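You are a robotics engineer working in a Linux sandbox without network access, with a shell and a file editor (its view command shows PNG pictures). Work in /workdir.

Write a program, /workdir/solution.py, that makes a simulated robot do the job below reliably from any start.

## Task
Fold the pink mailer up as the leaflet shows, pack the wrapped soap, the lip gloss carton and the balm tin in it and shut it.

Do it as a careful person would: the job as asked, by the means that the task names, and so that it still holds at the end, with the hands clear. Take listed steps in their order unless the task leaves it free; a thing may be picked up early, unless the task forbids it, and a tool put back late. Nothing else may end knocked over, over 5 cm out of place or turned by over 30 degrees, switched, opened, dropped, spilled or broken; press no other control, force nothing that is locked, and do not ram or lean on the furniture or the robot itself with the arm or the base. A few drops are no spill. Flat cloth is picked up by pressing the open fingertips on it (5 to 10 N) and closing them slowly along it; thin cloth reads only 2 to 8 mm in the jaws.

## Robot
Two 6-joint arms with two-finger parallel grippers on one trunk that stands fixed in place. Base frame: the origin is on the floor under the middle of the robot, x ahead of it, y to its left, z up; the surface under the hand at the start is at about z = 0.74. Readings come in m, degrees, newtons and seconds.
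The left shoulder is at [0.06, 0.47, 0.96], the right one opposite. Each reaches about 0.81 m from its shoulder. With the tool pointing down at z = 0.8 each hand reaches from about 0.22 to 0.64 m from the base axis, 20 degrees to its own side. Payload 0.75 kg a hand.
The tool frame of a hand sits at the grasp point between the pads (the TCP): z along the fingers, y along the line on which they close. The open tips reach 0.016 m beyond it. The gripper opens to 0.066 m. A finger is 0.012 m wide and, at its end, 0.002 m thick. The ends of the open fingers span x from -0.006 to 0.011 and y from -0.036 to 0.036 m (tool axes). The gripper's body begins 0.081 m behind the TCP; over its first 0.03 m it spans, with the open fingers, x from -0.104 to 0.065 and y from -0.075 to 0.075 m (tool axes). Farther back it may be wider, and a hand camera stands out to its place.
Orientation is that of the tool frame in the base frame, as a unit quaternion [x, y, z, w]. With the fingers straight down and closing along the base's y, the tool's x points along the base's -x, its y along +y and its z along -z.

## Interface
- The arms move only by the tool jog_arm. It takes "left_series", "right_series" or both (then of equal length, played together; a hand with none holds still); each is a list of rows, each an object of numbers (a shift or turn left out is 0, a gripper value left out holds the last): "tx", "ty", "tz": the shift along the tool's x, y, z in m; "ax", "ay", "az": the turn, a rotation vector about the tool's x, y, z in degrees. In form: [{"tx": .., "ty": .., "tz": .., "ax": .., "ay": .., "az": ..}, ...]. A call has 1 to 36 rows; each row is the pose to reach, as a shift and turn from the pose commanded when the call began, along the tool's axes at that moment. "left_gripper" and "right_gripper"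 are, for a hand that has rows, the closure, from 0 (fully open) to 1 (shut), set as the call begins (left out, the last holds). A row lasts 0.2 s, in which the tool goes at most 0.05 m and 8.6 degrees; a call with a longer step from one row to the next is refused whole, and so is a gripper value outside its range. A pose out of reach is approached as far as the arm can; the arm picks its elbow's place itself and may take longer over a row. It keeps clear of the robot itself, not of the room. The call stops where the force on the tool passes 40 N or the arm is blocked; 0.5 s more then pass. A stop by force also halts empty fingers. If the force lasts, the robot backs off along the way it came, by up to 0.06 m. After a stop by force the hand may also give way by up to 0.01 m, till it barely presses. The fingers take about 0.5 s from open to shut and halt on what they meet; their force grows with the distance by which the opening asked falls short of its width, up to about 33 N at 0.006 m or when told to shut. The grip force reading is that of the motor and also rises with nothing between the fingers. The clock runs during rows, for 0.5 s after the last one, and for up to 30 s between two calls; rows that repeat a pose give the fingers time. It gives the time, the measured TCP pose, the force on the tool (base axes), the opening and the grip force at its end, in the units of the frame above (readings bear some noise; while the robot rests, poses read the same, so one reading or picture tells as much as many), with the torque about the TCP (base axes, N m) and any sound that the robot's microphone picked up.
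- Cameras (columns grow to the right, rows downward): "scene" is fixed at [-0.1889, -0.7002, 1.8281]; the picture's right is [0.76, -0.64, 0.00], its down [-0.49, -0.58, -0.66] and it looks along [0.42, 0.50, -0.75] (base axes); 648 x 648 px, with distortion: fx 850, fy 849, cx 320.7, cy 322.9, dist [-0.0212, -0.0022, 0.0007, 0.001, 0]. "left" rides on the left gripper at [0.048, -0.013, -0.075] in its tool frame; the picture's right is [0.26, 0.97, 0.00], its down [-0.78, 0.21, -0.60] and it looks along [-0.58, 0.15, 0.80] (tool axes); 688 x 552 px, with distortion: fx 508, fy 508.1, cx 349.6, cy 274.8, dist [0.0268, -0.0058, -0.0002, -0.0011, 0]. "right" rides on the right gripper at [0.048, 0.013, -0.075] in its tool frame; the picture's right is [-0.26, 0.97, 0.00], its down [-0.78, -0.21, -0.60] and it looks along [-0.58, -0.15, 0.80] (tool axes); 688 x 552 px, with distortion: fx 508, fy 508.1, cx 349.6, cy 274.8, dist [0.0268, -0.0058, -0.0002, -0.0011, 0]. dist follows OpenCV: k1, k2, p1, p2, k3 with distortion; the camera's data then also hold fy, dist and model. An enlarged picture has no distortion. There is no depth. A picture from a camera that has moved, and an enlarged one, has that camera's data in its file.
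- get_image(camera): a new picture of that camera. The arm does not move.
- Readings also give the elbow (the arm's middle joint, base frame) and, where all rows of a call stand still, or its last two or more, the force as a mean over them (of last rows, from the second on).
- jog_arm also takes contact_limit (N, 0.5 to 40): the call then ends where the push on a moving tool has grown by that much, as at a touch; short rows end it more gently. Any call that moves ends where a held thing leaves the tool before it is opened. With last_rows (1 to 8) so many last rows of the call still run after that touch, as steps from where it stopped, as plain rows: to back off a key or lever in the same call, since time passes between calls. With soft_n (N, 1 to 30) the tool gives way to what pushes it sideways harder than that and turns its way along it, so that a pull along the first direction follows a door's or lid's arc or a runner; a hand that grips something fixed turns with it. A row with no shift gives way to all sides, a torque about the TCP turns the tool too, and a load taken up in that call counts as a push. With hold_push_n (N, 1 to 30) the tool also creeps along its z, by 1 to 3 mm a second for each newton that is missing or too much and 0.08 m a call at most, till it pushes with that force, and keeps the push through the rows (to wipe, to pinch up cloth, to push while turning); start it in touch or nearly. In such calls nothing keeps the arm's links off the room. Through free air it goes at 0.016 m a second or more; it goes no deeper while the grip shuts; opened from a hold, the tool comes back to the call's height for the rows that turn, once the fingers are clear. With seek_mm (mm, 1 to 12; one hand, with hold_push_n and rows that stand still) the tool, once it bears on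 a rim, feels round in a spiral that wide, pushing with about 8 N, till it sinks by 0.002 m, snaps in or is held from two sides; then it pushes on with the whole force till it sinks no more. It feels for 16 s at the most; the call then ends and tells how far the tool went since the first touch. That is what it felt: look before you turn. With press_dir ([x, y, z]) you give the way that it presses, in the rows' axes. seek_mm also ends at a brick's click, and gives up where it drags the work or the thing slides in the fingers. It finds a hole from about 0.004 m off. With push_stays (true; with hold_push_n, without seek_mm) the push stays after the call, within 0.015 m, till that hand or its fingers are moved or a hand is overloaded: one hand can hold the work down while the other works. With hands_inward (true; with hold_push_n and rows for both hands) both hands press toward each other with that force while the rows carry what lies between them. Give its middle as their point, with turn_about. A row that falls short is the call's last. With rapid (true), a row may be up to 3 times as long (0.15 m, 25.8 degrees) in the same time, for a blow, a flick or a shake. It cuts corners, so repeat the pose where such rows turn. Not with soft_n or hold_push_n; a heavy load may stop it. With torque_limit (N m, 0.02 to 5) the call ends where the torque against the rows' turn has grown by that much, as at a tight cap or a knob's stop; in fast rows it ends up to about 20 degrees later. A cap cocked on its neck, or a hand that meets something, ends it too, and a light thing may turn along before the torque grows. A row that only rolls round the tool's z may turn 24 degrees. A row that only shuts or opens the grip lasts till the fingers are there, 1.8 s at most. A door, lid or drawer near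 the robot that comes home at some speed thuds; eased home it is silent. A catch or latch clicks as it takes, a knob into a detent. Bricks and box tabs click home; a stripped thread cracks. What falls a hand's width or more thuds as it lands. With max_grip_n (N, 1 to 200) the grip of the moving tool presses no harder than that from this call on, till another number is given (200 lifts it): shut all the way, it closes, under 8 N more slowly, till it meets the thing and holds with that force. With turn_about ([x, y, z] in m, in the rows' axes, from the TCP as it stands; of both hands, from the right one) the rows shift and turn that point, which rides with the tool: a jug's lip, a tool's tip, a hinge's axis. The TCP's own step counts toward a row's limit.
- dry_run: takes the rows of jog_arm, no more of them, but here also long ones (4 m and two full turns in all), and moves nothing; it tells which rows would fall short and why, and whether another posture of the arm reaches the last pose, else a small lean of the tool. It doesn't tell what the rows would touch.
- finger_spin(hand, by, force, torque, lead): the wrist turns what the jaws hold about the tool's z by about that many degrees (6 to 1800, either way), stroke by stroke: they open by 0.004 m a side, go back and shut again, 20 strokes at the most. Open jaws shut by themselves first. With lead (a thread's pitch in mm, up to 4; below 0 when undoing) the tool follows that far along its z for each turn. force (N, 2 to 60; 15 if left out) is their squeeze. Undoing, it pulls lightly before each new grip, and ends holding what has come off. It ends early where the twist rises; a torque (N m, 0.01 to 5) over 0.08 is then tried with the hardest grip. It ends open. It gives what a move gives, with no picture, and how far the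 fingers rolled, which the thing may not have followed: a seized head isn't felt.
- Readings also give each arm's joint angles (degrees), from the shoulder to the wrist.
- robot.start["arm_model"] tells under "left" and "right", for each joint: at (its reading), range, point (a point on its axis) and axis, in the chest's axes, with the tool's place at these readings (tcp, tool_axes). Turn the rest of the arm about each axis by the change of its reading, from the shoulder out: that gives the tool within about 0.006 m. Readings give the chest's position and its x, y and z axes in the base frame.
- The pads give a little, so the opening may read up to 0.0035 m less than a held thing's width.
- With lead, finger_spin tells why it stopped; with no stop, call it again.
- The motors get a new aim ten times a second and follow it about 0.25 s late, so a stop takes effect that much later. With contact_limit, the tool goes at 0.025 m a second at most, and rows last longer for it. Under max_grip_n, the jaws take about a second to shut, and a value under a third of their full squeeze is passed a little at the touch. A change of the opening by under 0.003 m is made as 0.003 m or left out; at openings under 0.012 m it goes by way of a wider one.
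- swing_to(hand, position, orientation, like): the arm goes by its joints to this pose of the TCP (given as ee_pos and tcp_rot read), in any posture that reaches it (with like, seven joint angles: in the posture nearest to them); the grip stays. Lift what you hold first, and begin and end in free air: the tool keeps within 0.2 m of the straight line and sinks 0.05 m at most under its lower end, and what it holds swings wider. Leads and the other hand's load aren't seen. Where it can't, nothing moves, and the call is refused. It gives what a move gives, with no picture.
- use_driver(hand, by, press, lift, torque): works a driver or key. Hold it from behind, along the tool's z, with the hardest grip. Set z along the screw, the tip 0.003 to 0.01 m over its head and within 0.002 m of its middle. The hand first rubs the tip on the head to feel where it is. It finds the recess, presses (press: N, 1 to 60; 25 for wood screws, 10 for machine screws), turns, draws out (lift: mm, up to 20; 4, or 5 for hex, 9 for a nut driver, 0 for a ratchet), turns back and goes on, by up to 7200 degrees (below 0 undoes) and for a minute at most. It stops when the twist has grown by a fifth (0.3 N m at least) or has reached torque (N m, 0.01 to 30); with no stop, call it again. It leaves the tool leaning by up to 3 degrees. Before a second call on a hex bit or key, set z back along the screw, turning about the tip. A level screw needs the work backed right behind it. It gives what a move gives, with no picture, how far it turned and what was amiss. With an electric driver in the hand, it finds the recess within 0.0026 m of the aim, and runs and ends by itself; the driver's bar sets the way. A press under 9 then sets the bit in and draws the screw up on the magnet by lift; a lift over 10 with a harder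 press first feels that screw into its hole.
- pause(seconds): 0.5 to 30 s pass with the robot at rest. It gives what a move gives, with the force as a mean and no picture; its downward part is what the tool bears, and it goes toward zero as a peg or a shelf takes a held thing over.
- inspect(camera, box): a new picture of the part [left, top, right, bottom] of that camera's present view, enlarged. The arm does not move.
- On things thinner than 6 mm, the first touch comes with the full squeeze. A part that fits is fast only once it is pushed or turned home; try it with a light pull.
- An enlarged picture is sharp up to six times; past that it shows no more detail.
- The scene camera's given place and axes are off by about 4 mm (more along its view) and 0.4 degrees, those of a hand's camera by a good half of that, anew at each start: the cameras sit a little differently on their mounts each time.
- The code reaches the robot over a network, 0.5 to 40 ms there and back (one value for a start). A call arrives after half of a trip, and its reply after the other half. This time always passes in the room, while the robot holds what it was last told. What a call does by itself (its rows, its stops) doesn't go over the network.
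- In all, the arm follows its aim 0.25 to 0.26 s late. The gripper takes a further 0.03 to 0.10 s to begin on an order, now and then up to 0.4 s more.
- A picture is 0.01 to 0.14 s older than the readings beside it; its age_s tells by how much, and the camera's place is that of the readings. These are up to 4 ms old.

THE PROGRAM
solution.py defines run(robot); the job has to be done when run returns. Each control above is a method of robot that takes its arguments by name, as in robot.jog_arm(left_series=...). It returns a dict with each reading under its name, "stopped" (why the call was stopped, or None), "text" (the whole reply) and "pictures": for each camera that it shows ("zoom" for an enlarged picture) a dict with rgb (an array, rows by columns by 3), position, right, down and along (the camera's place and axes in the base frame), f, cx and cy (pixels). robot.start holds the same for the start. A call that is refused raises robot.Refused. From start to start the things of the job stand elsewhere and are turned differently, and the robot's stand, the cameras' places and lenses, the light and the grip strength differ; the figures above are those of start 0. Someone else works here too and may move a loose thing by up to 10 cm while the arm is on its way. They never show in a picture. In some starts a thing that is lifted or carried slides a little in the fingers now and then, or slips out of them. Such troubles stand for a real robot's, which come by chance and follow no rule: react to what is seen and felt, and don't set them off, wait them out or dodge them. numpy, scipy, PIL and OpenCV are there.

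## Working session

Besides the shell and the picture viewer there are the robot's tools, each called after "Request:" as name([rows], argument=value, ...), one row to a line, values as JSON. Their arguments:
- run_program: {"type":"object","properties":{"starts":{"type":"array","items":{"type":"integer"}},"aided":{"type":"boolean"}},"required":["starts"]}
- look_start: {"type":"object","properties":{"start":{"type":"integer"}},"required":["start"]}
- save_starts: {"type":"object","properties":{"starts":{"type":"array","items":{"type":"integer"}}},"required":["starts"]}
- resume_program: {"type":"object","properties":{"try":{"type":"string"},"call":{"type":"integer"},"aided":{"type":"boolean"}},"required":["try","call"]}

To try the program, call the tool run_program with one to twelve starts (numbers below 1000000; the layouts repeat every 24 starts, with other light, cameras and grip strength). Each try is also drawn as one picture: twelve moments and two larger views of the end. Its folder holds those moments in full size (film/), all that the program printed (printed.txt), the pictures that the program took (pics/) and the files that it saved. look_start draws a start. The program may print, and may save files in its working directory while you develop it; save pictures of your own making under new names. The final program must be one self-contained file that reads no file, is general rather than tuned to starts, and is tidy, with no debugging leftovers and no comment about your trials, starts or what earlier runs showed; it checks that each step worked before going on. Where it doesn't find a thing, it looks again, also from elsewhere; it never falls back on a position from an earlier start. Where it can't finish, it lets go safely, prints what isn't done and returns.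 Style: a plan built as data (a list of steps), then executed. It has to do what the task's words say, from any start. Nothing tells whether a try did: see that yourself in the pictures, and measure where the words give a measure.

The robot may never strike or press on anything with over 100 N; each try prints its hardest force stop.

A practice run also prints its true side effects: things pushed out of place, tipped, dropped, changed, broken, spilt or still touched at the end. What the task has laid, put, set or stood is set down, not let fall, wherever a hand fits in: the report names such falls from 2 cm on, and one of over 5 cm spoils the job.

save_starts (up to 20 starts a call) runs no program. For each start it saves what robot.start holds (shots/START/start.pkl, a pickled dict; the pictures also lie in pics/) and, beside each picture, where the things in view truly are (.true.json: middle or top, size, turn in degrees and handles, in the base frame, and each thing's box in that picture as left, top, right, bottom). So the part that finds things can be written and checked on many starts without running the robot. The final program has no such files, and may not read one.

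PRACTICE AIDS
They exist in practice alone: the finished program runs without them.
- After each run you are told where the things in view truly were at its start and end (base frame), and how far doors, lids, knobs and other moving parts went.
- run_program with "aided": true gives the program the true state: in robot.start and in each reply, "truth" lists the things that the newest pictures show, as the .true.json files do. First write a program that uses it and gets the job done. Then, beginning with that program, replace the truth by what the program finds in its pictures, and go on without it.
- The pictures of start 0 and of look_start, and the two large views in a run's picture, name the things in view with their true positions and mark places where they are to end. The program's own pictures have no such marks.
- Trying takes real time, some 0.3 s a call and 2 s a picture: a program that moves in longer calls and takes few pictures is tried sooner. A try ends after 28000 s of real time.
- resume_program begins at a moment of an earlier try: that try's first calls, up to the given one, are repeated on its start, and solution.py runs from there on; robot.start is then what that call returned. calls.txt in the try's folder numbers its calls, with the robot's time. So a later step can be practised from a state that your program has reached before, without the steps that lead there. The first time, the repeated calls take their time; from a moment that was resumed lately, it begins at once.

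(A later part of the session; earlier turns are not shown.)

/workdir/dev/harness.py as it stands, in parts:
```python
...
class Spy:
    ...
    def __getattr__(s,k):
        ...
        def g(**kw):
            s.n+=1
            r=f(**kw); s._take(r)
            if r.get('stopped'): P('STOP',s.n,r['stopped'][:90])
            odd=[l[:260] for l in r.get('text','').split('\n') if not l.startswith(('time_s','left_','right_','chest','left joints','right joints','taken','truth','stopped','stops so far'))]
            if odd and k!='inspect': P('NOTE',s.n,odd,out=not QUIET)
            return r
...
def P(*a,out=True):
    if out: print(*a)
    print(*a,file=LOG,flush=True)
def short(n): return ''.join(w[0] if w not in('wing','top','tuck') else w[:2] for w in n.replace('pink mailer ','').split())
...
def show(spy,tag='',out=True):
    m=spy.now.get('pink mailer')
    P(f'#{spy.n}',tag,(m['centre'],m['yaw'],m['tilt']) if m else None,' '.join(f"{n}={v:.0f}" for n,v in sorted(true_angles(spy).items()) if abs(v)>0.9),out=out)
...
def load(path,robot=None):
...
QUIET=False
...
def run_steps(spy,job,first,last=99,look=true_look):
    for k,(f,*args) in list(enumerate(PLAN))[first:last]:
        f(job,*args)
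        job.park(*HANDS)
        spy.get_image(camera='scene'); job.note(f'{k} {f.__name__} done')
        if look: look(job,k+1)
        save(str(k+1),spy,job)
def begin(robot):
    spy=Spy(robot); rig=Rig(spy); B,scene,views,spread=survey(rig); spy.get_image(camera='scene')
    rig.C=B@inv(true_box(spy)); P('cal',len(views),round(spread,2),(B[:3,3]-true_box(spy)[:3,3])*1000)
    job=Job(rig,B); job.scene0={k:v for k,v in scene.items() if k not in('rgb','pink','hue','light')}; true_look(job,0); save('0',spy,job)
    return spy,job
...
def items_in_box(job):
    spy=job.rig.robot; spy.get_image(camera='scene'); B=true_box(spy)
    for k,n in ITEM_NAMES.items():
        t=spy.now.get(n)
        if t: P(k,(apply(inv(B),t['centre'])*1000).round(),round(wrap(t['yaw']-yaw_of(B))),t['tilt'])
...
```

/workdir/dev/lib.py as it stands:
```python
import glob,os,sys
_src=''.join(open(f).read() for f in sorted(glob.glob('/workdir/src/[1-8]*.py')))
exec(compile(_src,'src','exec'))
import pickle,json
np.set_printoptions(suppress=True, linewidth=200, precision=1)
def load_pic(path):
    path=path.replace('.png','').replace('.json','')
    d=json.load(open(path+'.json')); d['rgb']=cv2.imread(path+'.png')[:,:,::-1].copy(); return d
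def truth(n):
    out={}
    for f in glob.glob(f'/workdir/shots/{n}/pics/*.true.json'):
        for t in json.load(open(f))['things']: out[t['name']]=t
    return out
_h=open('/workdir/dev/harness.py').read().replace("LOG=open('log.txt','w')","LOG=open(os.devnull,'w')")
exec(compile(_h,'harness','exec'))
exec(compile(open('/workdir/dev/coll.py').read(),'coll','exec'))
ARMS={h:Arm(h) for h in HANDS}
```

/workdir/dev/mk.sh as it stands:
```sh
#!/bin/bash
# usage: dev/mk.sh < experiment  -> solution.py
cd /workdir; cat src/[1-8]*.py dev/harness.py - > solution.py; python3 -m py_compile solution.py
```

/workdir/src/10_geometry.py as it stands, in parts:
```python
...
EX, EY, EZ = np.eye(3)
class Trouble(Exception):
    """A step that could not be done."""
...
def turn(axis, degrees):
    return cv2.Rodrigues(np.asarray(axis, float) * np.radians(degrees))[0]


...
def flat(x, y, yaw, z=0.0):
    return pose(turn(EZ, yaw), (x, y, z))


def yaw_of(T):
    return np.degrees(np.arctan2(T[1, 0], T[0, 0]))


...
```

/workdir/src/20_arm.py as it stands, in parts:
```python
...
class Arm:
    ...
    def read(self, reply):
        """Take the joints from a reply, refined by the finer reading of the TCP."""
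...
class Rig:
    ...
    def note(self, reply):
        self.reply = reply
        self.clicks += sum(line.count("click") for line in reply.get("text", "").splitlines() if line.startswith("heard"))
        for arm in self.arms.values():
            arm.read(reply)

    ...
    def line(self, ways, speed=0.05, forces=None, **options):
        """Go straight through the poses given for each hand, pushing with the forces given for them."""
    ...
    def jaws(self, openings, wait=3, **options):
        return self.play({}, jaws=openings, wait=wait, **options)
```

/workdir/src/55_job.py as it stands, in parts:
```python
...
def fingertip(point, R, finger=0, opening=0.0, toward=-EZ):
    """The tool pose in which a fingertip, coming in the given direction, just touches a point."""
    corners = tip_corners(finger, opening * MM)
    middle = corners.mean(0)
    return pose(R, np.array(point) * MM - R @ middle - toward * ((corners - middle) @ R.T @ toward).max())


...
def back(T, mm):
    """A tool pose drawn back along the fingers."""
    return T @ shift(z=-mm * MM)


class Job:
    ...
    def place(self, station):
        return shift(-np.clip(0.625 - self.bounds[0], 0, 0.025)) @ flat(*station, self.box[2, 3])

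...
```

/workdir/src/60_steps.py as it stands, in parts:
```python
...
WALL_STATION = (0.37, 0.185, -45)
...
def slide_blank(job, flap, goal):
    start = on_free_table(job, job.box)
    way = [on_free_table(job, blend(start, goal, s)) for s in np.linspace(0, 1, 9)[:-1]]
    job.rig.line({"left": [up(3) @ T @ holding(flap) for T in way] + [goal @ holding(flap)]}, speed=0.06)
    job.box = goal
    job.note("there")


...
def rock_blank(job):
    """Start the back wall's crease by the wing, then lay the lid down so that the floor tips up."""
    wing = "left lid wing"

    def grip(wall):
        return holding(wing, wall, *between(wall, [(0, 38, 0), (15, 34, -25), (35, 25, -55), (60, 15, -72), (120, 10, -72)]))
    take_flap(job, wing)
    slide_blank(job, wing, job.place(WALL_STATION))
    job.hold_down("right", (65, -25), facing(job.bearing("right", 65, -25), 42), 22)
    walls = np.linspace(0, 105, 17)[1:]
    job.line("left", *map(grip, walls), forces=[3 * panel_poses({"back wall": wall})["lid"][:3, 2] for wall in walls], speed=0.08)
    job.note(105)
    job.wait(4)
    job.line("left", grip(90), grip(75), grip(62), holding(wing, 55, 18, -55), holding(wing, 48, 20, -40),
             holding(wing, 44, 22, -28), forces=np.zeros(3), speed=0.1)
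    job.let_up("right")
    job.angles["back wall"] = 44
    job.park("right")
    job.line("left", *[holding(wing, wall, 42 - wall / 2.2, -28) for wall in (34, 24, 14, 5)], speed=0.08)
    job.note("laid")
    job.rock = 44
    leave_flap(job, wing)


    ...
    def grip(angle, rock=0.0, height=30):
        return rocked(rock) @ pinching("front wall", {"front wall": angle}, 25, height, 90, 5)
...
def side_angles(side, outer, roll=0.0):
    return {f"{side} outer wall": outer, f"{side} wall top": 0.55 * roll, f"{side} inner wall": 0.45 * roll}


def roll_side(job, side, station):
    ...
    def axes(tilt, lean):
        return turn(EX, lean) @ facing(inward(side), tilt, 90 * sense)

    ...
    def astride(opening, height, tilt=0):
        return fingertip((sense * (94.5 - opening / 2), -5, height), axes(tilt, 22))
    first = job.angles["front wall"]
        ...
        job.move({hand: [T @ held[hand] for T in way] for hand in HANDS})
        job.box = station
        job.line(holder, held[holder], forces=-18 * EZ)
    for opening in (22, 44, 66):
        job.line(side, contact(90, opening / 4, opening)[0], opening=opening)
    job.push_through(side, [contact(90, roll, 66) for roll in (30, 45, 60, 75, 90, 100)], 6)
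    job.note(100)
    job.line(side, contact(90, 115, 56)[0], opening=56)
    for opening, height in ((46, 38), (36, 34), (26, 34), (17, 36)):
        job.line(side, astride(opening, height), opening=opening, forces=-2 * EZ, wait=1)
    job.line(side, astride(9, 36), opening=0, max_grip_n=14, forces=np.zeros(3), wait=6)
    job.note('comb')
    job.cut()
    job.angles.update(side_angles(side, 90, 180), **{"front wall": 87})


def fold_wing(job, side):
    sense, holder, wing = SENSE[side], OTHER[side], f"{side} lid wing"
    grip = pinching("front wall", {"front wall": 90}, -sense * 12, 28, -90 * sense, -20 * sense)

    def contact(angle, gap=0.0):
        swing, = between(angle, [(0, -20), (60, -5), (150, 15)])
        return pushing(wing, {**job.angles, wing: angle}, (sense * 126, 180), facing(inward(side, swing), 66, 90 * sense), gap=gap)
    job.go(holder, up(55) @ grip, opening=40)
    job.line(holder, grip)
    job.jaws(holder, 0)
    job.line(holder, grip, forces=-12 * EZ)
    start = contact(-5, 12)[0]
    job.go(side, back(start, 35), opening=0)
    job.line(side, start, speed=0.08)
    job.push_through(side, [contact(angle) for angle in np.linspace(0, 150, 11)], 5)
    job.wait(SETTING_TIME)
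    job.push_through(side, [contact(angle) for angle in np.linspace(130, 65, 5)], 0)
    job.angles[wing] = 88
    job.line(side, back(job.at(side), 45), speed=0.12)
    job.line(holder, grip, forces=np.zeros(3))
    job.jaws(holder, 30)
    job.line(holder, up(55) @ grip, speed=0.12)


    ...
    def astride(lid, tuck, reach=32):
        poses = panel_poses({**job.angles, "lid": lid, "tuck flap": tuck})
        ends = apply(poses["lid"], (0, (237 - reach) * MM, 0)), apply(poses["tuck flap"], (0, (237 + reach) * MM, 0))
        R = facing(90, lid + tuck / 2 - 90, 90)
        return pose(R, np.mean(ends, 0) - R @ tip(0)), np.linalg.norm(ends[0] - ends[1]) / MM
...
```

View /workdir/out/top.png

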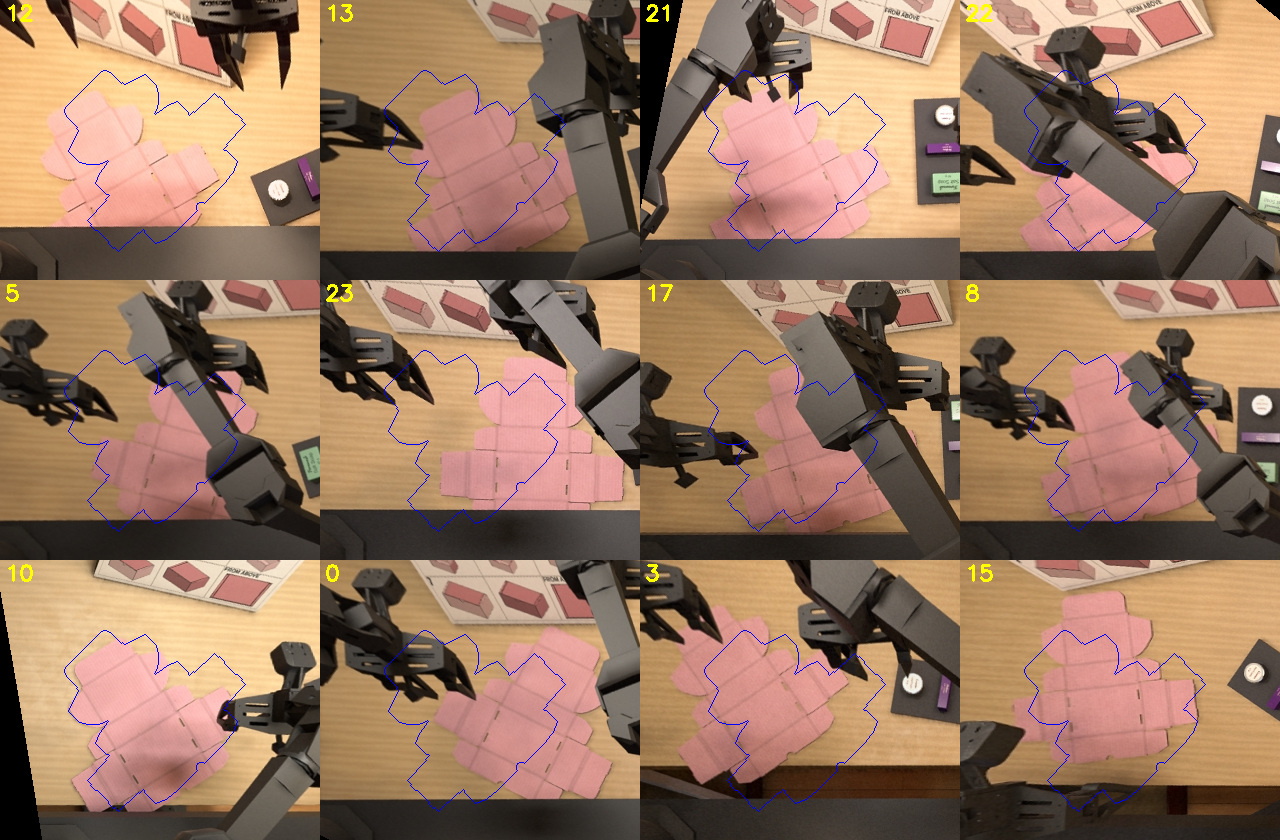

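```bash
cd /workdir; python3 - <<'E'
s=open('src/60_steps.py').read()
a=s.index('    for opening, height in ((46, 38), (36, 34), (26, 34), (17, 36)):')
b=s.index('def fold_wing')
s=s[:a]+'''    for _ in range(3):
        for opening, height in ((46, 42), (36, 38), (26, 35), (17, 35)):
            job.line(side, astride(opening, height), opening=opening, forces=-2 * EZ, wait=1)
        job.line(side, astride(9, 35, 4), opening=0, max_grip_n=14, forces=np.zeros(3), wait=5)
        job.note('comb')
        for tilt in (-9, 4) * 4:
            if job.rig.clicks == clicks:
                job.jaws(side, 0, max_grip_n=200 if tilt < 0 else 8)
                job.line(side, astride(9, 33, tilt), forces=-11 * EZ, speed=0.01, wait=4)
                job.note(tilt)
        job.line(side, astride(9, 33), forces=np.zeros(3), opening=26, max_grip_n=200, wait=2)
        if job.rig.clicks > clicks:
            break
    job.line(side, back(astride(9, 33), 55), speed=0.1)
    job.line(holder, grip(90), forces=np.zeros(3))
    job.jaws(holder, 30)
    job.line(holder, back(grip(90), 55), speed=0.12)
    if job.rig.clicks == clicks:
        raise Trouble(f"the {side} wall's tabs did not click home")
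    job.angles.update(side_angles(side, 90, 180), **{"front wall": 87})


'''+s[b:]
s=s.replace('''        return fingertip((sense * (94.5 - opening / 2), -5, height), axes(tilt, 22))''','''        return fingertip((sense * (94.5 - opening / 2), -5, height), turn(EY, sense * tilt) @ axes(0, 22))''')
s=s.replace("slide_blank(job, wing, job.place(WALL_STATION))","slide_blank(job, wing, flat(*WALL_STATION, job.box[2, 3]))")
open('src/60_steps.py','w').write(s)
E
cat > /tmp/full.py <<'E'
def run(robot):
    global QUIET; QUIET=True
    spy,job=begin(robot)
    try: run_steps(spy,job,0)
    except Trouble as e: P('TROUBLE',spy.n,e)
    items_in_box(job); show(spy,'end')
E
python3 - <<'E'
s=open('/workdir/dev/harness.py').read()
s=s.replace("if r.get('stopped'): P('STOP',s.n,r['stopped'][:90])","if r.get('stopped'): P('STOP',s.n,r['stopped'][:90],out=not QUIET)")
open('/workdir/dev/harness.py','w').write(s)
E
dev/mk.sh < /tmp/full.py
```

```text
(no output)
```

Request:
run_program(starts=[12,22,3], aided=true)

```text
start 12: the program ran to its end; ended at 638 s after 270 calls; force stops 3, the hardest at 46 N; side effects: none; picture: runs/071_start12/film.png
truly, at the start (base frame, m): pink mailer middle [0.287, 0.268, 0.741], turned -61.0 degrees; wrapped soap middle [0.372, -0.256, 0.755], turned -158.0 degrees; pink mailer inside top [0.29, 0.27, 0.743], turned -61.0 degrees; lip gloss carton middle [0.34, -0.178, 0.755], turned -158.0 degrees; balm tin middle [0.31, -0.103, 0.754], turned -158.0 degrees; project board middle [0.34, -0.178, 0.743], turned -158.0 degrees; pink mailer right outer wall middle [0.348, 0.159, 0.741], turned to -0.0 degrees (shut 90.0, open 0.0); pink mailer right back ear middle [0.421, 0.211, 0.741], turned to 0.0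 degrees (shut 90.0, open 0.0); pink mailer right wall top middle [0.365, 0.129, 0.741], turned to 0.0 degrees (shut 90.0, open 0.0); pink mailer back wall middle [0.366, 0.313, 0.741], turned to -0.0 degrees (shut 90.0, open 0.0); pink mailer right inner wall middle [0.382, 0.099, 0.741], turned to 0.0 degrees (shut 90.0, open 0.0); pink mailer right front ear middle [0.266, 0.123, 0.741], turned to -0.0 degrees (shut 90.0, open 0.0); pink mailer right lid wing middle [0.495, 0.265, 0.741], turned to 0.0 degrees (shut 90.0, open 0.0); pink mailer front wall middle [0.208, 0.223, 0.741], turned to 0.0 degrees (shut 90.0, open 0.0); pink mailer lid middle [0.443, 0.356, 0.741], turned to -0.0 degrees (shut 90.0, open 0.0); pink mailer left back ear middle [0.307, 0.413, 0.741], turned to 0.0 degrees (shut 90.0, open 0.0)
truly, at the end (base frame, m): pink mailer middle [0.342, 0.111, 0.744], turned -88.0 degrees; wrapped soap middle [0.371, -0.277, 0.755], turned -158.0 degrees; pink mailer inside top [0.346, 0.111, 0.745], turned -88.0 degrees; lip gloss carton middle [0.339, -0.198, 0.755], turned -159.0 degrees; balm tin middle [0.31, -0.127, 0.754], turned -159.0 degrees; pink mailer left front ear middle [0.302, 0.2, 0.78], turned to 89.2 degrees (shut 90.0, open 0.0); pink mailer right front ear middle [0.285, -0.008, 0.777], turned to -0.3 degrees (shut 90.0, open 0.0); pink mailer front wall middle [0.28, 0.108, 0.778], turned to 81.1 degrees (shut 90.0, open 0.0); pink mailer right outer wall middle [0.347, -0.014, 0.745], turned to 0.7 degrees (shut 90.0, open 0.0); pink mailer right wall top middle [0.349, -0.048, 0.746], turned to 19.3 degrees (shut 90.0, open 0.0); pink mailer left outer wall middle [0.337, 0.236, 0.744], turned to 0.3 degrees (shut 90.0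, open 0.0); pink mailer right inner wall middle [0.351, -0.081, 0.758], turned to -0.6 degrees (shut 90.0, open 0.0); pink mailer left back ear middle [0.403, 0.205, 0.781], turned to 87.8 degrees (shut 90.0, open 0.0); pink mailer right back ear middle [0.429, -0.001, 0.761], turned to 0.1 degrees (shut 90.0, open 0.0); pink mailer left wall top middle [0.335, 0.271, 0.745], turned to 1.0 degrees (shut 90.0, open 0.0); pink mailer back wall middle [0.425, 0.115, 0.762], turned to 42.9 degrees (shut 90.0, open 0.0)
truly, parts that move: pink mailer right outer wall turns from 90 (shut) to 0 (open) degrees: -0 at the start, -0.1 to 2.5 on the way, 0.7 at the end; pink mailer right back ear turns from 90 (shut) to 0 (open) degrees: 0 at the start, 0 to 0.1 on the way, 0.1 at the end; pink mailer right wall top turns from 90 (shut) to 0 (open) degrees: 0 at the start, -0.3 to 23.1 on the way, 19.3 at the end; pink mailer back wall turns from 90 (shut) to 0 (open) degrees: -0 at the start, -0 to 101.7 on the way, 42.9 at the end; pink mailer right inner wall turns from 90 (shut) to 0 (open) degrees: 0 at the start, -0.9 to 13.8 on the way, -0.6 at the end; pink mailer right front ear turns from 90 (shut) to 0 (open) degrees: -0 at the start, -3.2 to 1.5 on the way, -0.3 at the end; pink mailer right lid wing turns from 90 (shut) to 0 (open) degrees: 0 at the start, -0.2 to 1.4 on the way, -0.2 at the end; pink mailer front wall turns from 90 (shut) to 0 (open) degrees: 0 at the start, 0 to 137 on the way, 81.1 at the end
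cal 12 0.59 [ 2.7  0.8 -0.1]
TROUBLE 269 the right wall's tabs did not click home
soap [389.  12.  15.] -70 0
carton [309. -16.  15.] -71 0
tin [237. -42.  14.] -71 0
#270 end ([0.342, 0.111, 0.744], -88.0, 3) bw=43 fw=81 lbe=88 lfe=89 lwto=1 rwto=19

start 22: the program ran to its end; ended at 301 s after 126 calls; force stops 3, the hardest at 43 N; side effects: gift left side is still touched; picture: runs/071_start22/film.png
truly, at the start (base frame, m): pink mailer middle [0.311, 0.23, 0.741], turned -59.0 degrees; wrapped soap middle [0.297, -0.197, 0.755], turned 79.0 degrees; pink mailer inside top [0.314, 0.232, 0.743], turned -59.0 degrees; lip gloss carton middle [0.381, -0.212, 0.755], turned 79.0 degrees; balm tin middle [0.459, -0.227, 0.754], turned 79.0 degrees; project board middle [0.381, -0.212, 0.743], turned 79.0 degrees; pink mailer right front ear middle [0.295, 0.085, 0.741], turned to -0.0 degrees (shut 90.0, open 0.0); pink mailer front wall middle [0.234, 0.183, 0.741], turned to 0.0 degrees (shut 90.0, open 0.0); pink mailer right outer wall middle [0.376, 0.124, 0.741], turned to -0.0 degrees (shut 90.0, open 0.0); pink mailer right inner wall middle [0.412, 0.065, 0.741], turned to 0.0 degrees (shut 90.0, open 0.0); pink mailer right wall top middle [0.394, 0.094, 0.741], turned to 0.0 degrees (shut 90.0, open 0.0); pink mailer right back ear middle [0.447, 0.178, 0.741], turned to 0.0 degrees (shut 90.0, open 0.0); pink mailer left front ear middle [0.174, 0.283, 0.741], turned to -0.0 degrees (shut 90.0, open 0.0); pink mailer back wall middle [0.388, 0.278, 0.741], turned to -0.0 degrees (shut 90.0, open 0.0); pink mailer left outer wall middle [0.245, 0.337, 0.741], turned to -0.0 degrees (shut 90.0, open 0.0); pink mailer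 left wall top middle [0.227, 0.367, 0.741], turned to 0.0 degrees (shut 90.0, open 0.0)
truly, at the end (base frame, m): pink mailer middle [0.366, 0.22, 0.741], turned 87.0 degrees; wrapped soap middle [0.297, -0.197, 0.755], turned 79.0 degrees; pink mailer inside top [0.362, 0.22, 0.743], turned 87.0 degrees; lip gloss carton middle [0.381, -0.212, 0.755], turned 79.0 degrees; balm tin middle [0.459, -0.227, 0.754], turned 79.0 degrees; pink mailer left wall top middle [0.359, 0.06, 0.741], turned to 0.2 degrees (shut 90.0, open 0.0); pink mailer left outer wall middle [0.36, 0.095, 0.741], turned to -0.0 degrees (shut 90.0, open 0.0); pink mailer left inner wall middle [0.357, 0.026, 0.742], turned to 0.0 degrees (shut 90.0, open 0.0); pink mailer right back ear middle [0.286, 0.34, 0.757], turned to 1.1 degrees (shut 90.0, open 0.0); pink mailer left front ear middle [0.425, 0.101, 0.771], turned to -1.1 degrees (shut 90.0, open 0.0); pink mailer right wall top middle [0.373, 0.379, 0.742], turned to 0.0 degrees (shut 90.0, open 0.0); pink mailer right inner wall middle [0.374, 0.414, 0.742], turned to 0.2 degrees (shut 90.0, open 0.0); pink mailer left back ear middle [0.276, 0.107, 0.757], turned to 0.7 degrees (shut 90.0, open 0.0); pink mailer right outer wall middle [0.371, 0.345, 0.742], turned to 0.2 degrees (shut 90.0, open 0.0); pink mailer right lid wing middle [0.218, 0.332, 0.816], turned to 1.2 degrees (shut 90.0, open 0.0); pink mailer front wall middle [0.43, 0.217, 0.772], turned to 81.1 degrees (shut 90.0, open 0.0)
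truly, parts that move: pink mailer right front ear turns from 90 (shut) to 0 (open) degrees: -0 at the start, -4.8 to 1.4 on the way, -1.1 at the end; pink mailer front wall turns from 90 (shut) to 0 (open) degrees: 0 at the start, 0 to 138.1 on the way, 81.1 at the end; pink mailer right outer wall turns from 90 (shut) to 0 (open) degrees: -0 at the start, -0 to 1.9 on the way, 0.2 at the end; pink mailer right inner wall turns from 90 (shut) to 0 (open) degrees: 0 at the start, 0 to 0.2 on the way, 0.2 at the end; pink mailer right wall top turns from 90 (shut) to 0 (open) degrees: 0 at the start, -0.2 to 0.1 on the way, 0 at the end; pink mailer right back ear turns from 90 (shut) to 0 (open) degrees: 0 at the start, 0 to 1.2 on the way, 1.1 at the end; pink mailer left front ear turns from 90 (shut) to 0 (open) degrees: -0 at the start, -4.8 to 0.5 on the way, -1.1 at the end; pink mailer back wall turns from 90 (shut) to 0 (open) degrees: -0 at the start, -0 to 101.6 on the way, 29.5 at the end
cal 11 0.29 [-3.1  2.2  0.3]
TROUBLE 125 the left hand was stopped on its way
soap [-420.   50.   15.] -8 0
carton [-431.  -34.   15.] -8 0
tin [-442. -113.   14.] -8 0
#126 end ([0.366, 0.22, 0.741], 87.0, 0) fw=81 lfe=-1 rbe=1 rlwi=1

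start 3: the program ran to its end; ended at 157 s after 75 calls; force stops 0; side effects: none; picture: runs/071_start3/film.png
truly, at the start (base frame, m): pink mailer middle [0.409, 0.287, 0.741], turned -56.0 degrees; wrapped soap middle [0.451, -0.255, 0.755], turned 170.0 degrees; pink mailer inside top [0.413, 0.29, 0.743], turned -56.0 degrees; lip gloss carton middle [0.465, -0.171, 0.755], turned 170.0 degrees; balm tin middle [0.478, -0.092, 0.754], turned 170.0 degrees; pink mailer right outer wall middle [0.48, 0.184, 0.741], turned to -0.0 degrees (shut 90.0, open 0.0); pink mailer right front ear middle [0.401, 0.141, 0.741], turned to -0.0 degrees (shut 90.0, open 0.0); pink mailer front wall middle [0.335, 0.236, 0.741], turned to 0.0 degrees (shut 90.0, open 0.0); pink mailer right wall top middle [0.5, 0.156, 0.741], turned to 0.0 degrees (shut 90.0, open 0.0); pink mailer right inner wall middle [0.519, 0.127, 0.741], turned to 0.0 degrees (shut 90.0, open 0.0); pink mailer right back ear middle [0.549, 0.242, 0.741], turned to 0.0 degrees (shut 90.0, open 0.0); pink mailer back wall middle [0.484, 0.339, 0.741], turned to -0.0 degrees (shut 90.0, open 0.0); pink mailer left front ear middle [0.27, 0.333, 0.741], turned to -0.0 degrees (shut 90.0, open 0.0); pink mailer left outer wall middle [0.339, 0.391, 0.741], turned to -0.0 degrees (shut 90.0, open 0.0); project board middle [0.465, -0.171, 0.743], turned 170.0 degrees; pink mailer left back ear middle [0.417, 0.434, 0.741], turned to 0.0 degrees (shut 90.0, open 0.0)
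truly, at the end (base frame, m): pink mailer middle [0.357, 0.181, 0.741], turned -33.0 degrees; wrapped soap middle [0.451, -0.255, 0.755], turned 170.0 degrees; pink mailer inside top [0.359, 0.184, 0.743], turned -33.0 degrees; lip gloss carton middle [0.465, -0.171, 0.755], turned 170.0 degrees; balm tin middle [0.478, -0.092, 0.754], turned 170.0 degrees; pink mailer left lid wing middle [0.346, 0.353, 0.834], turned to 18.7 degrees (shut 90.0, open 0.0); pink mailer tuck flap middle [0.468, 0.35, 0.889], turned to 0.3 degrees (shut 90.0, open 0.0); pink mailer lid middle [0.435, 0.3, 0.828], turned to -0.8 degrees (shut 90.0, open 0.0); pink mailer left back ear middle [0.304, 0.311, 0.763], turned to 0.5 degrees (shut 90.0, open 0.0); pink mailer left inner wall middle [0.195, 0.288, 0.74], turned to -1.5 degrees (shut 90.0, open 0.0); pink mailer left wall top middle [0.223, 0.269, 0.742], turned to -1.5 degrees (shut 90.0, open 0.0); pink mailer back wall middle [0.401, 0.248, 0.764], turned to 46.3 degrees (shut 90.0, open 0.0); pink mailer left outer wall middle [0.252, 0.25, 0.742], turned to 0.1 degrees (shut 90.0, open 0.0); pink mailer right lid wing middle [0.523, 0.242, 0.829], turned to 1.3 degrees (shut 90.0, open 0.0); project board middle [0.465, -0.171, 0.743], turned 170.0 degrees; earplugs middle [0.476, -0.7, 0.752], turned -78.0 degrees
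truly, parts that move: pink mailer right outer wall turns from 90 (shut) to 0 (open) degrees: -0 at the start, -0 to 1.1 on the way, 0.6 at the end; pink mailer right front ear turns from 90 (shut) to 0 (open) degrees: -0 at the start, -0 to 1.4 on the way, 1.3 at the end; pink mailer front wall turns from 90 (shut) to 0 (open) degrees: 0 at the start, 0 to 0.5 on the way, 0.5 at the end; pink mailer right wall top turns from 90 (shut) to 0 (open) degrees: 0 at the start, 0 to 0.2 on the way, 0.1 at the end; pink mailer right inner wall turns from 90 (shut) to 0 (open) degrees: 0 at the start, 0 to 0.1 on the way, 0.1 at the end; pink mailer right back ear turns from 90 (shut) to 0 (open) degrees: 0 at the start, 0 to 1.2 on the way, 1.2 at the end; pink mailer back wall turns from 90 (shut) to 0 (open) degrees: -0 at the start, -0.1 to 101.5 on the way, 46.3 at the end; pink mailer left front ear turns from 90 (shut) to 0 (open) degrees: -0 at the start, -0 to -0 on the way, 0 at the end
cal 12 0.38 [12.6 -6.  -0.1]
TROUBLE 74 a pose is out of the left hand's reach
soap [ 316. -314.   15.] -157 0
carton [ 282. -236.   15.] -157 0
tin [ 250. -163.   14.] -157 0
#75 end ([0.357, 0.181, 0.741], -33.0, 0) bw=46 liw=-2 llwi=19 lwto=-2 rlwi=1
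```

```bash
cd /workdir; for n in 12 22 3; do echo == $n; grep -v 'hardest\|NOTE' runs/071_start$n/log.txt | cut -c1-190 | head -22; done
```

```text
== 12
cal 12 0.59 [ 2.7  0.8 -0.1]
CK 0 33
#34 0 fetch_blank done l:m[-1 -1  1] op66 r:m[0 0 0] op66 box(-0,0,-0,z0,t0) 
CK 1 35
#42 pinch l:m[-1  1  0] op61 r:m[-0 -2 -0] op66 box(0,0,-0,z1,t0) 
#43 bent l:m[-3  0 -1] op51 r:m[-0 -2 -0] op66 box(0,0,-0,z1,t0) llwi=38
#48 1 lift_flap done l:m[-0  0  0] op66 r:m[-0 -2  0] op66 box(3,-0,-0,z1,t0) llwi=16
CK 2 49
#53 gripped l:m[1 1 4] op2 r:m[-0 -3  1] op66 box(6,-4,-2,z1,t0) llwi=34
#54 there l:m[-0  0  3] op2 r:m[-1 -3  1] op66 box(4,-4,-2,z1,t0) 
#59 105 l:m[-4  1 -2] op2 r:m[ 0  1 -0] op0 box(8,-2,-3,z1,t1) bw=101 l=5 llwi=18
#64 laid l:m[ 0 -1  1] op2 r:m[-2  1 -1] op0 box(8,11,-1,z39,t40) bw=42 l=2 llwi=38
#68 2 rock_blank done l:m[ 0 -1  0] op30 r:m[-2 -1 -1] op0 box(11,13,-1,z41,t43) l=0 llwi=17
CK 3 69
#79 3 raise_front_wall done l:m[ 1 -1  1] op40 r:m[-2 -1  1] op0 box(8,-0,0,z1,t0) lfe=-1
CK 4 80
STOP 86 stopped in row 12 (left hand): the force on the tool passed its limit at 40 N (the reading
STOP 90 stopped in row 8 (left hand): the force on the tool passed its limit at 40 N (the readings
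#93 140 l:m[-0  0  1] op0 r:m[ 2 -0 -0] op0 box(4,0,-1,z1,t0) bw=33
#99 4 raise_back_wall done l:m[-1  0  0] op0 r:m[ 1 -0  1] op0 box(5,8,-1,z33,t32) fw=80
CK 5 100
#109 5 turn_mailer done l:m[0 0 1] op40 r:m[-2  2  1] op0 box(132,-103,-132,z38,t39) bw=40 rfe=2
== 22
cal 11 0.29 [-3.1  2.2  0.3]
CK 0 35
#37 0 fetch_blank done l:m[-0 -1  0] op66 r:m[ 1 -1  0] op66 box(0,0,-0,z0,t0) 
CK 1 38
#49 pinch l:m[-0  1 -0] op63 r:m[ 1 -2  0] op66 box(-0,-1,1,z1,t0) 
#50 bent l:m[-0  1 -0] op57 r:m[ 1 -2  0] op66 box(-0,-1,1,z1,t0) llwi=42
#55 1 lift_flap done l:m[ 1  1 -0] op66 r:m[ 0 -3  1] op66 box(1,-0,-0,z1,t0) llwi=18
CK 2 56
#60 gripped l:m[ 1 -0  2] op2 r:m[ 0 -3  1] op66 box(0,-2,-0,z1,t0) llwi=36
#61 there l:m[-1 -2  0] op2 r:m[-0 -3  1] op66 box(-4,-5,-1,z1,t0) 
#66 105 l:m[-3  1 -2] op2 r:m[ 1  0 -0] op0 box(-1,-4,-2,z1,t0) bw=101 l=4 llwi=15
#71 laid l:m[ 0 -1  1] op2 r:m[-1 -0  2] op0 box(1,11,-0,z38,t39) bw=43 l=0 llwi=39
#75 2 rock_blank done l:m[-0 -1 -2] op30 r:m[-1 -1  1] op0 box(2,12,-0,z39,t40) llwi=19
CK 3 76
#86 3 raise_front_wall done l:m[ 1  1 -1] op40 r:m[-2 -2  3] op0 box(1,-0,-0,z1,t0) fw=82
CK 4 87
STOP 93 stopped in row 2 (left hand): the force on the tool passed its limit at 40 N (the readings
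STOP 97 stopped in row 14 (left hand): the force on the tool passed its limit at 40 N (the reading
#100 140 l:m[-0  0  0] op0 r:m[ 4 -0 -0] op0 box(8,9,-3,z1,t0) bw=36 llwi=30 rfe=-1
#106 4 raise_back_wall done l:m[ 1  0 -0] op0 r:m[0 1 1] op0 box(6,8,-4,z1,t0) bw=19 l=16
CK 5 107
#116 5 turn_mailer done l:m[-0 -0  1] op40 r:m[-1  1  1] op0 box(2,2,-0,z0,t0) bw=30 l=19 llwi=38
== 3
cal 12 0.38 [12.6 -6.  -0.1]
CK 0 33
#35 0 fetch_blank done l:m[-1 -1  0] op66 r:m[-1  0 -2] op66 box(-0,-0,-1,z0,t0) 
CK 1 36
#47 pinch l:m[-1 -1  0] op61 r:m[-1 -2 -2] op66 box(-1,0,-1,z1,t0) 
#48 bent l:m[-0 -0 -0] op56 r:m[-1 -2 -2] op66 box(-1,0,-1,z1,t0) llwi=42
#53 1 lift_flap done l:m[1 1 1] op66 r:m[-1 -2 -1] op66 box(-0,1,-1,z1,t0) llwi=19
CK 2 54
#58 gripped l:m[ 2 -1  2] op2 r:m[-1 -2 -1] op66 box(2,-3,-1,z2,t1) llwi=37
#59 there l:m[1 2 3] op2 r:m[-2 -2 -0] op66 box(2,0,-0,z2,t1) 
#64 105 l:m[-3  0 -2] op2 r:m[-1  1 -1] op0 box(2,-2,-0,z0,t0) bw=101 l=4 llwi=13
#69 laid l:m[ 1 -1  1] op2 r:m[ 0 -0  0] op0 box(5,3,-0,z19,t18) bw=22 l=0 liw=-3 llwi=39 lwto=-3
#73 2 rock_blank done l:m[-0  1  0] op30 r:m[-1 -2  0] op0 box(4,-8,11,z0,t0) bw=46 llwi=19
CK 3 74
TROUBLE 74 a pose is out of the left hand's reach
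soap [ 316. -314.   15.] -157 0
carton [ 282. -236.   15.] -157 0
tin [ 250. -163.   14.] -157 0
#75 end ([0.357, 0.181, 0.741], -33.0, 0) bw=46 liw=-2 llwi=19 lwto=-2 rlwi=1
```

```bash
cd /workdir; sed -n 78,100p runs/071_start12/calls.txt | cut -c1-150; grep -A1 'STOP 86\|STOP 90' runs/071_start12/log.txt | cut -c1-600; ls runs/071_start12/pics | head -40 | tr '\n' ' '; python3 - <<'E'
exec(open('/workdir/dev/lib.py').read())
for n in (12,22):
  for k in (3,4,5):
    d=pickle.load(open(f'runs/071_start{n}/look_{k}.pkl','rb')); print(n,k,d['box'][:2,3],round(yaw_of(d['box'])),d['rock'],{short(a):round(b) for a,b in d['angles'].items() if abs(b)>2})
E
```

```text
78 187.0 s jog_arm
79 187.0 s get_image
80 187.1 s inspect
81 192.2 s jog_arm
82 193.4 s jog_arm
83 194.5 s jog_arm
84 196.0 s jog_arm
85 203.4 s jog_arm
86 206.2 s jog_arm
87 207.0 s swing_to
88 207.7 s swing_to
89 208.6 s jog_arm
90 210.6 s jog_arm
91 211.3 s swing_to
92 212.1 s swing_to
93 213.4 s jog_arm
94 222.9 s pause
95 229.5 s jog_arm
96 230.8 s jog_arm
97 235.3 s jog_arm
98 240.3 s jog_arm
99 240.3 s get_image
100 240.3 s inspect
STOP 86 stopped in row 12 (left hand): the force on the tool passed its limit at 40 N (the reading
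STOP 90 stopped in row 8 (left hand): the force on the tool passed its limit at 40 N (the readings
#93 140 l:m[-0  0  1] op0 r:m[ 2 -0 -0] op0 box(4,0,-1,z1,t0) bw=33
000_left.json 000_left.png 000_right.json 000_right.png 000_scene.json 000_scene.png 004_scene.json 004_scene.png 007_left.json 007_left.png 009_left.json 009_left.png 013_left.json 013_left.png 016_left.json 016_left.png 018_left.json 018_left.png 021_left.json 021_left.png 025_right.json 025_right.png 028_right.json 028_right.png 031_right.json 031_right.png 033_right.json 033_right.png 036_right.json 036_right.png 039_right.json 039_right.png 042_scene.json 042_scene.png 043_zoom.json 043_zoom.png 044_scene.json 044_scene.png 045_zoom.json 045_zoom.png 12 3 [0.4 0.2] -45 43 {'bw': 42, 'llwi': 17}
12 4 [0.4 0.2] -45 0 {'fw': 75, 'bw': 42, 'llwi': 17}
12 5 [0.4 0.2] -45 32 {'fw': 80, 'bw': 34, 'llwi': 17}
22 3 [0.4 0.2] -45 40 {'bw': 43, 'llwi': 19}
22 4 [0.4 0.2] -45 0 {'fw': 82, 'bw': 42, 'llwi': 19}
22 5 [0.4 0.2] -50 0 {'fw': 81, 'bw': 19, 'l': 16, 'llwi': 28}
```

```bash
cd /workdir; ls; ls src dev; wc -l src/*.py dev/*.py; cat dev/mk.sh; cat /tmp/full.py
```

```text
__pycache__
dev
out
pics
runs
shots
solution.py
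src
start0
dev:
base0.py
coll.py
dry.py
harness.py
lib.py
mk.sh
mont.py
plot.py
rect.py
vis0.py

src:
10_geometry.py
20_arm.py
30_camera.py
40_blank.py
45_mailer.py
47_ways.py
50_survey.py
55_job.py
60_steps.py
    96 src/10_geometry.py
   320 src/20_arm.py
    90 src/30_camera.py
   125 src/40_blank.py
    46 src/45_mailer.py
    70 src/47_ways.py
    57 src/50_survey.py
   153 src/55_job.py
   426 src/60_steps.py
   121 dev/base0.py
    81 dev/coll.py
    51 dev/dry.py
   250 dev/harness.py
    17 dev/lib.py
    12 dev/mont.py
    18 dev/plot.py
    19 dev/rect.py
    66 dev/vis0.py
  2018 total
#!/bin/bash
# usage: dev/mk.sh < experiment  -> solution.py
cd /workdir; cat src/[1-8]*.py dev/harness.py - > solution.py; python3 -m py_compile solution.py
def run(robot):
    global QUIET; QUIET=True
    spy,job=begin(robot)
    try: run_steps(spy,job,0)
    except Trouble as e: P('TROUBLE',spy.n,e)
    items_in_box(job); show(spy,'end')
```

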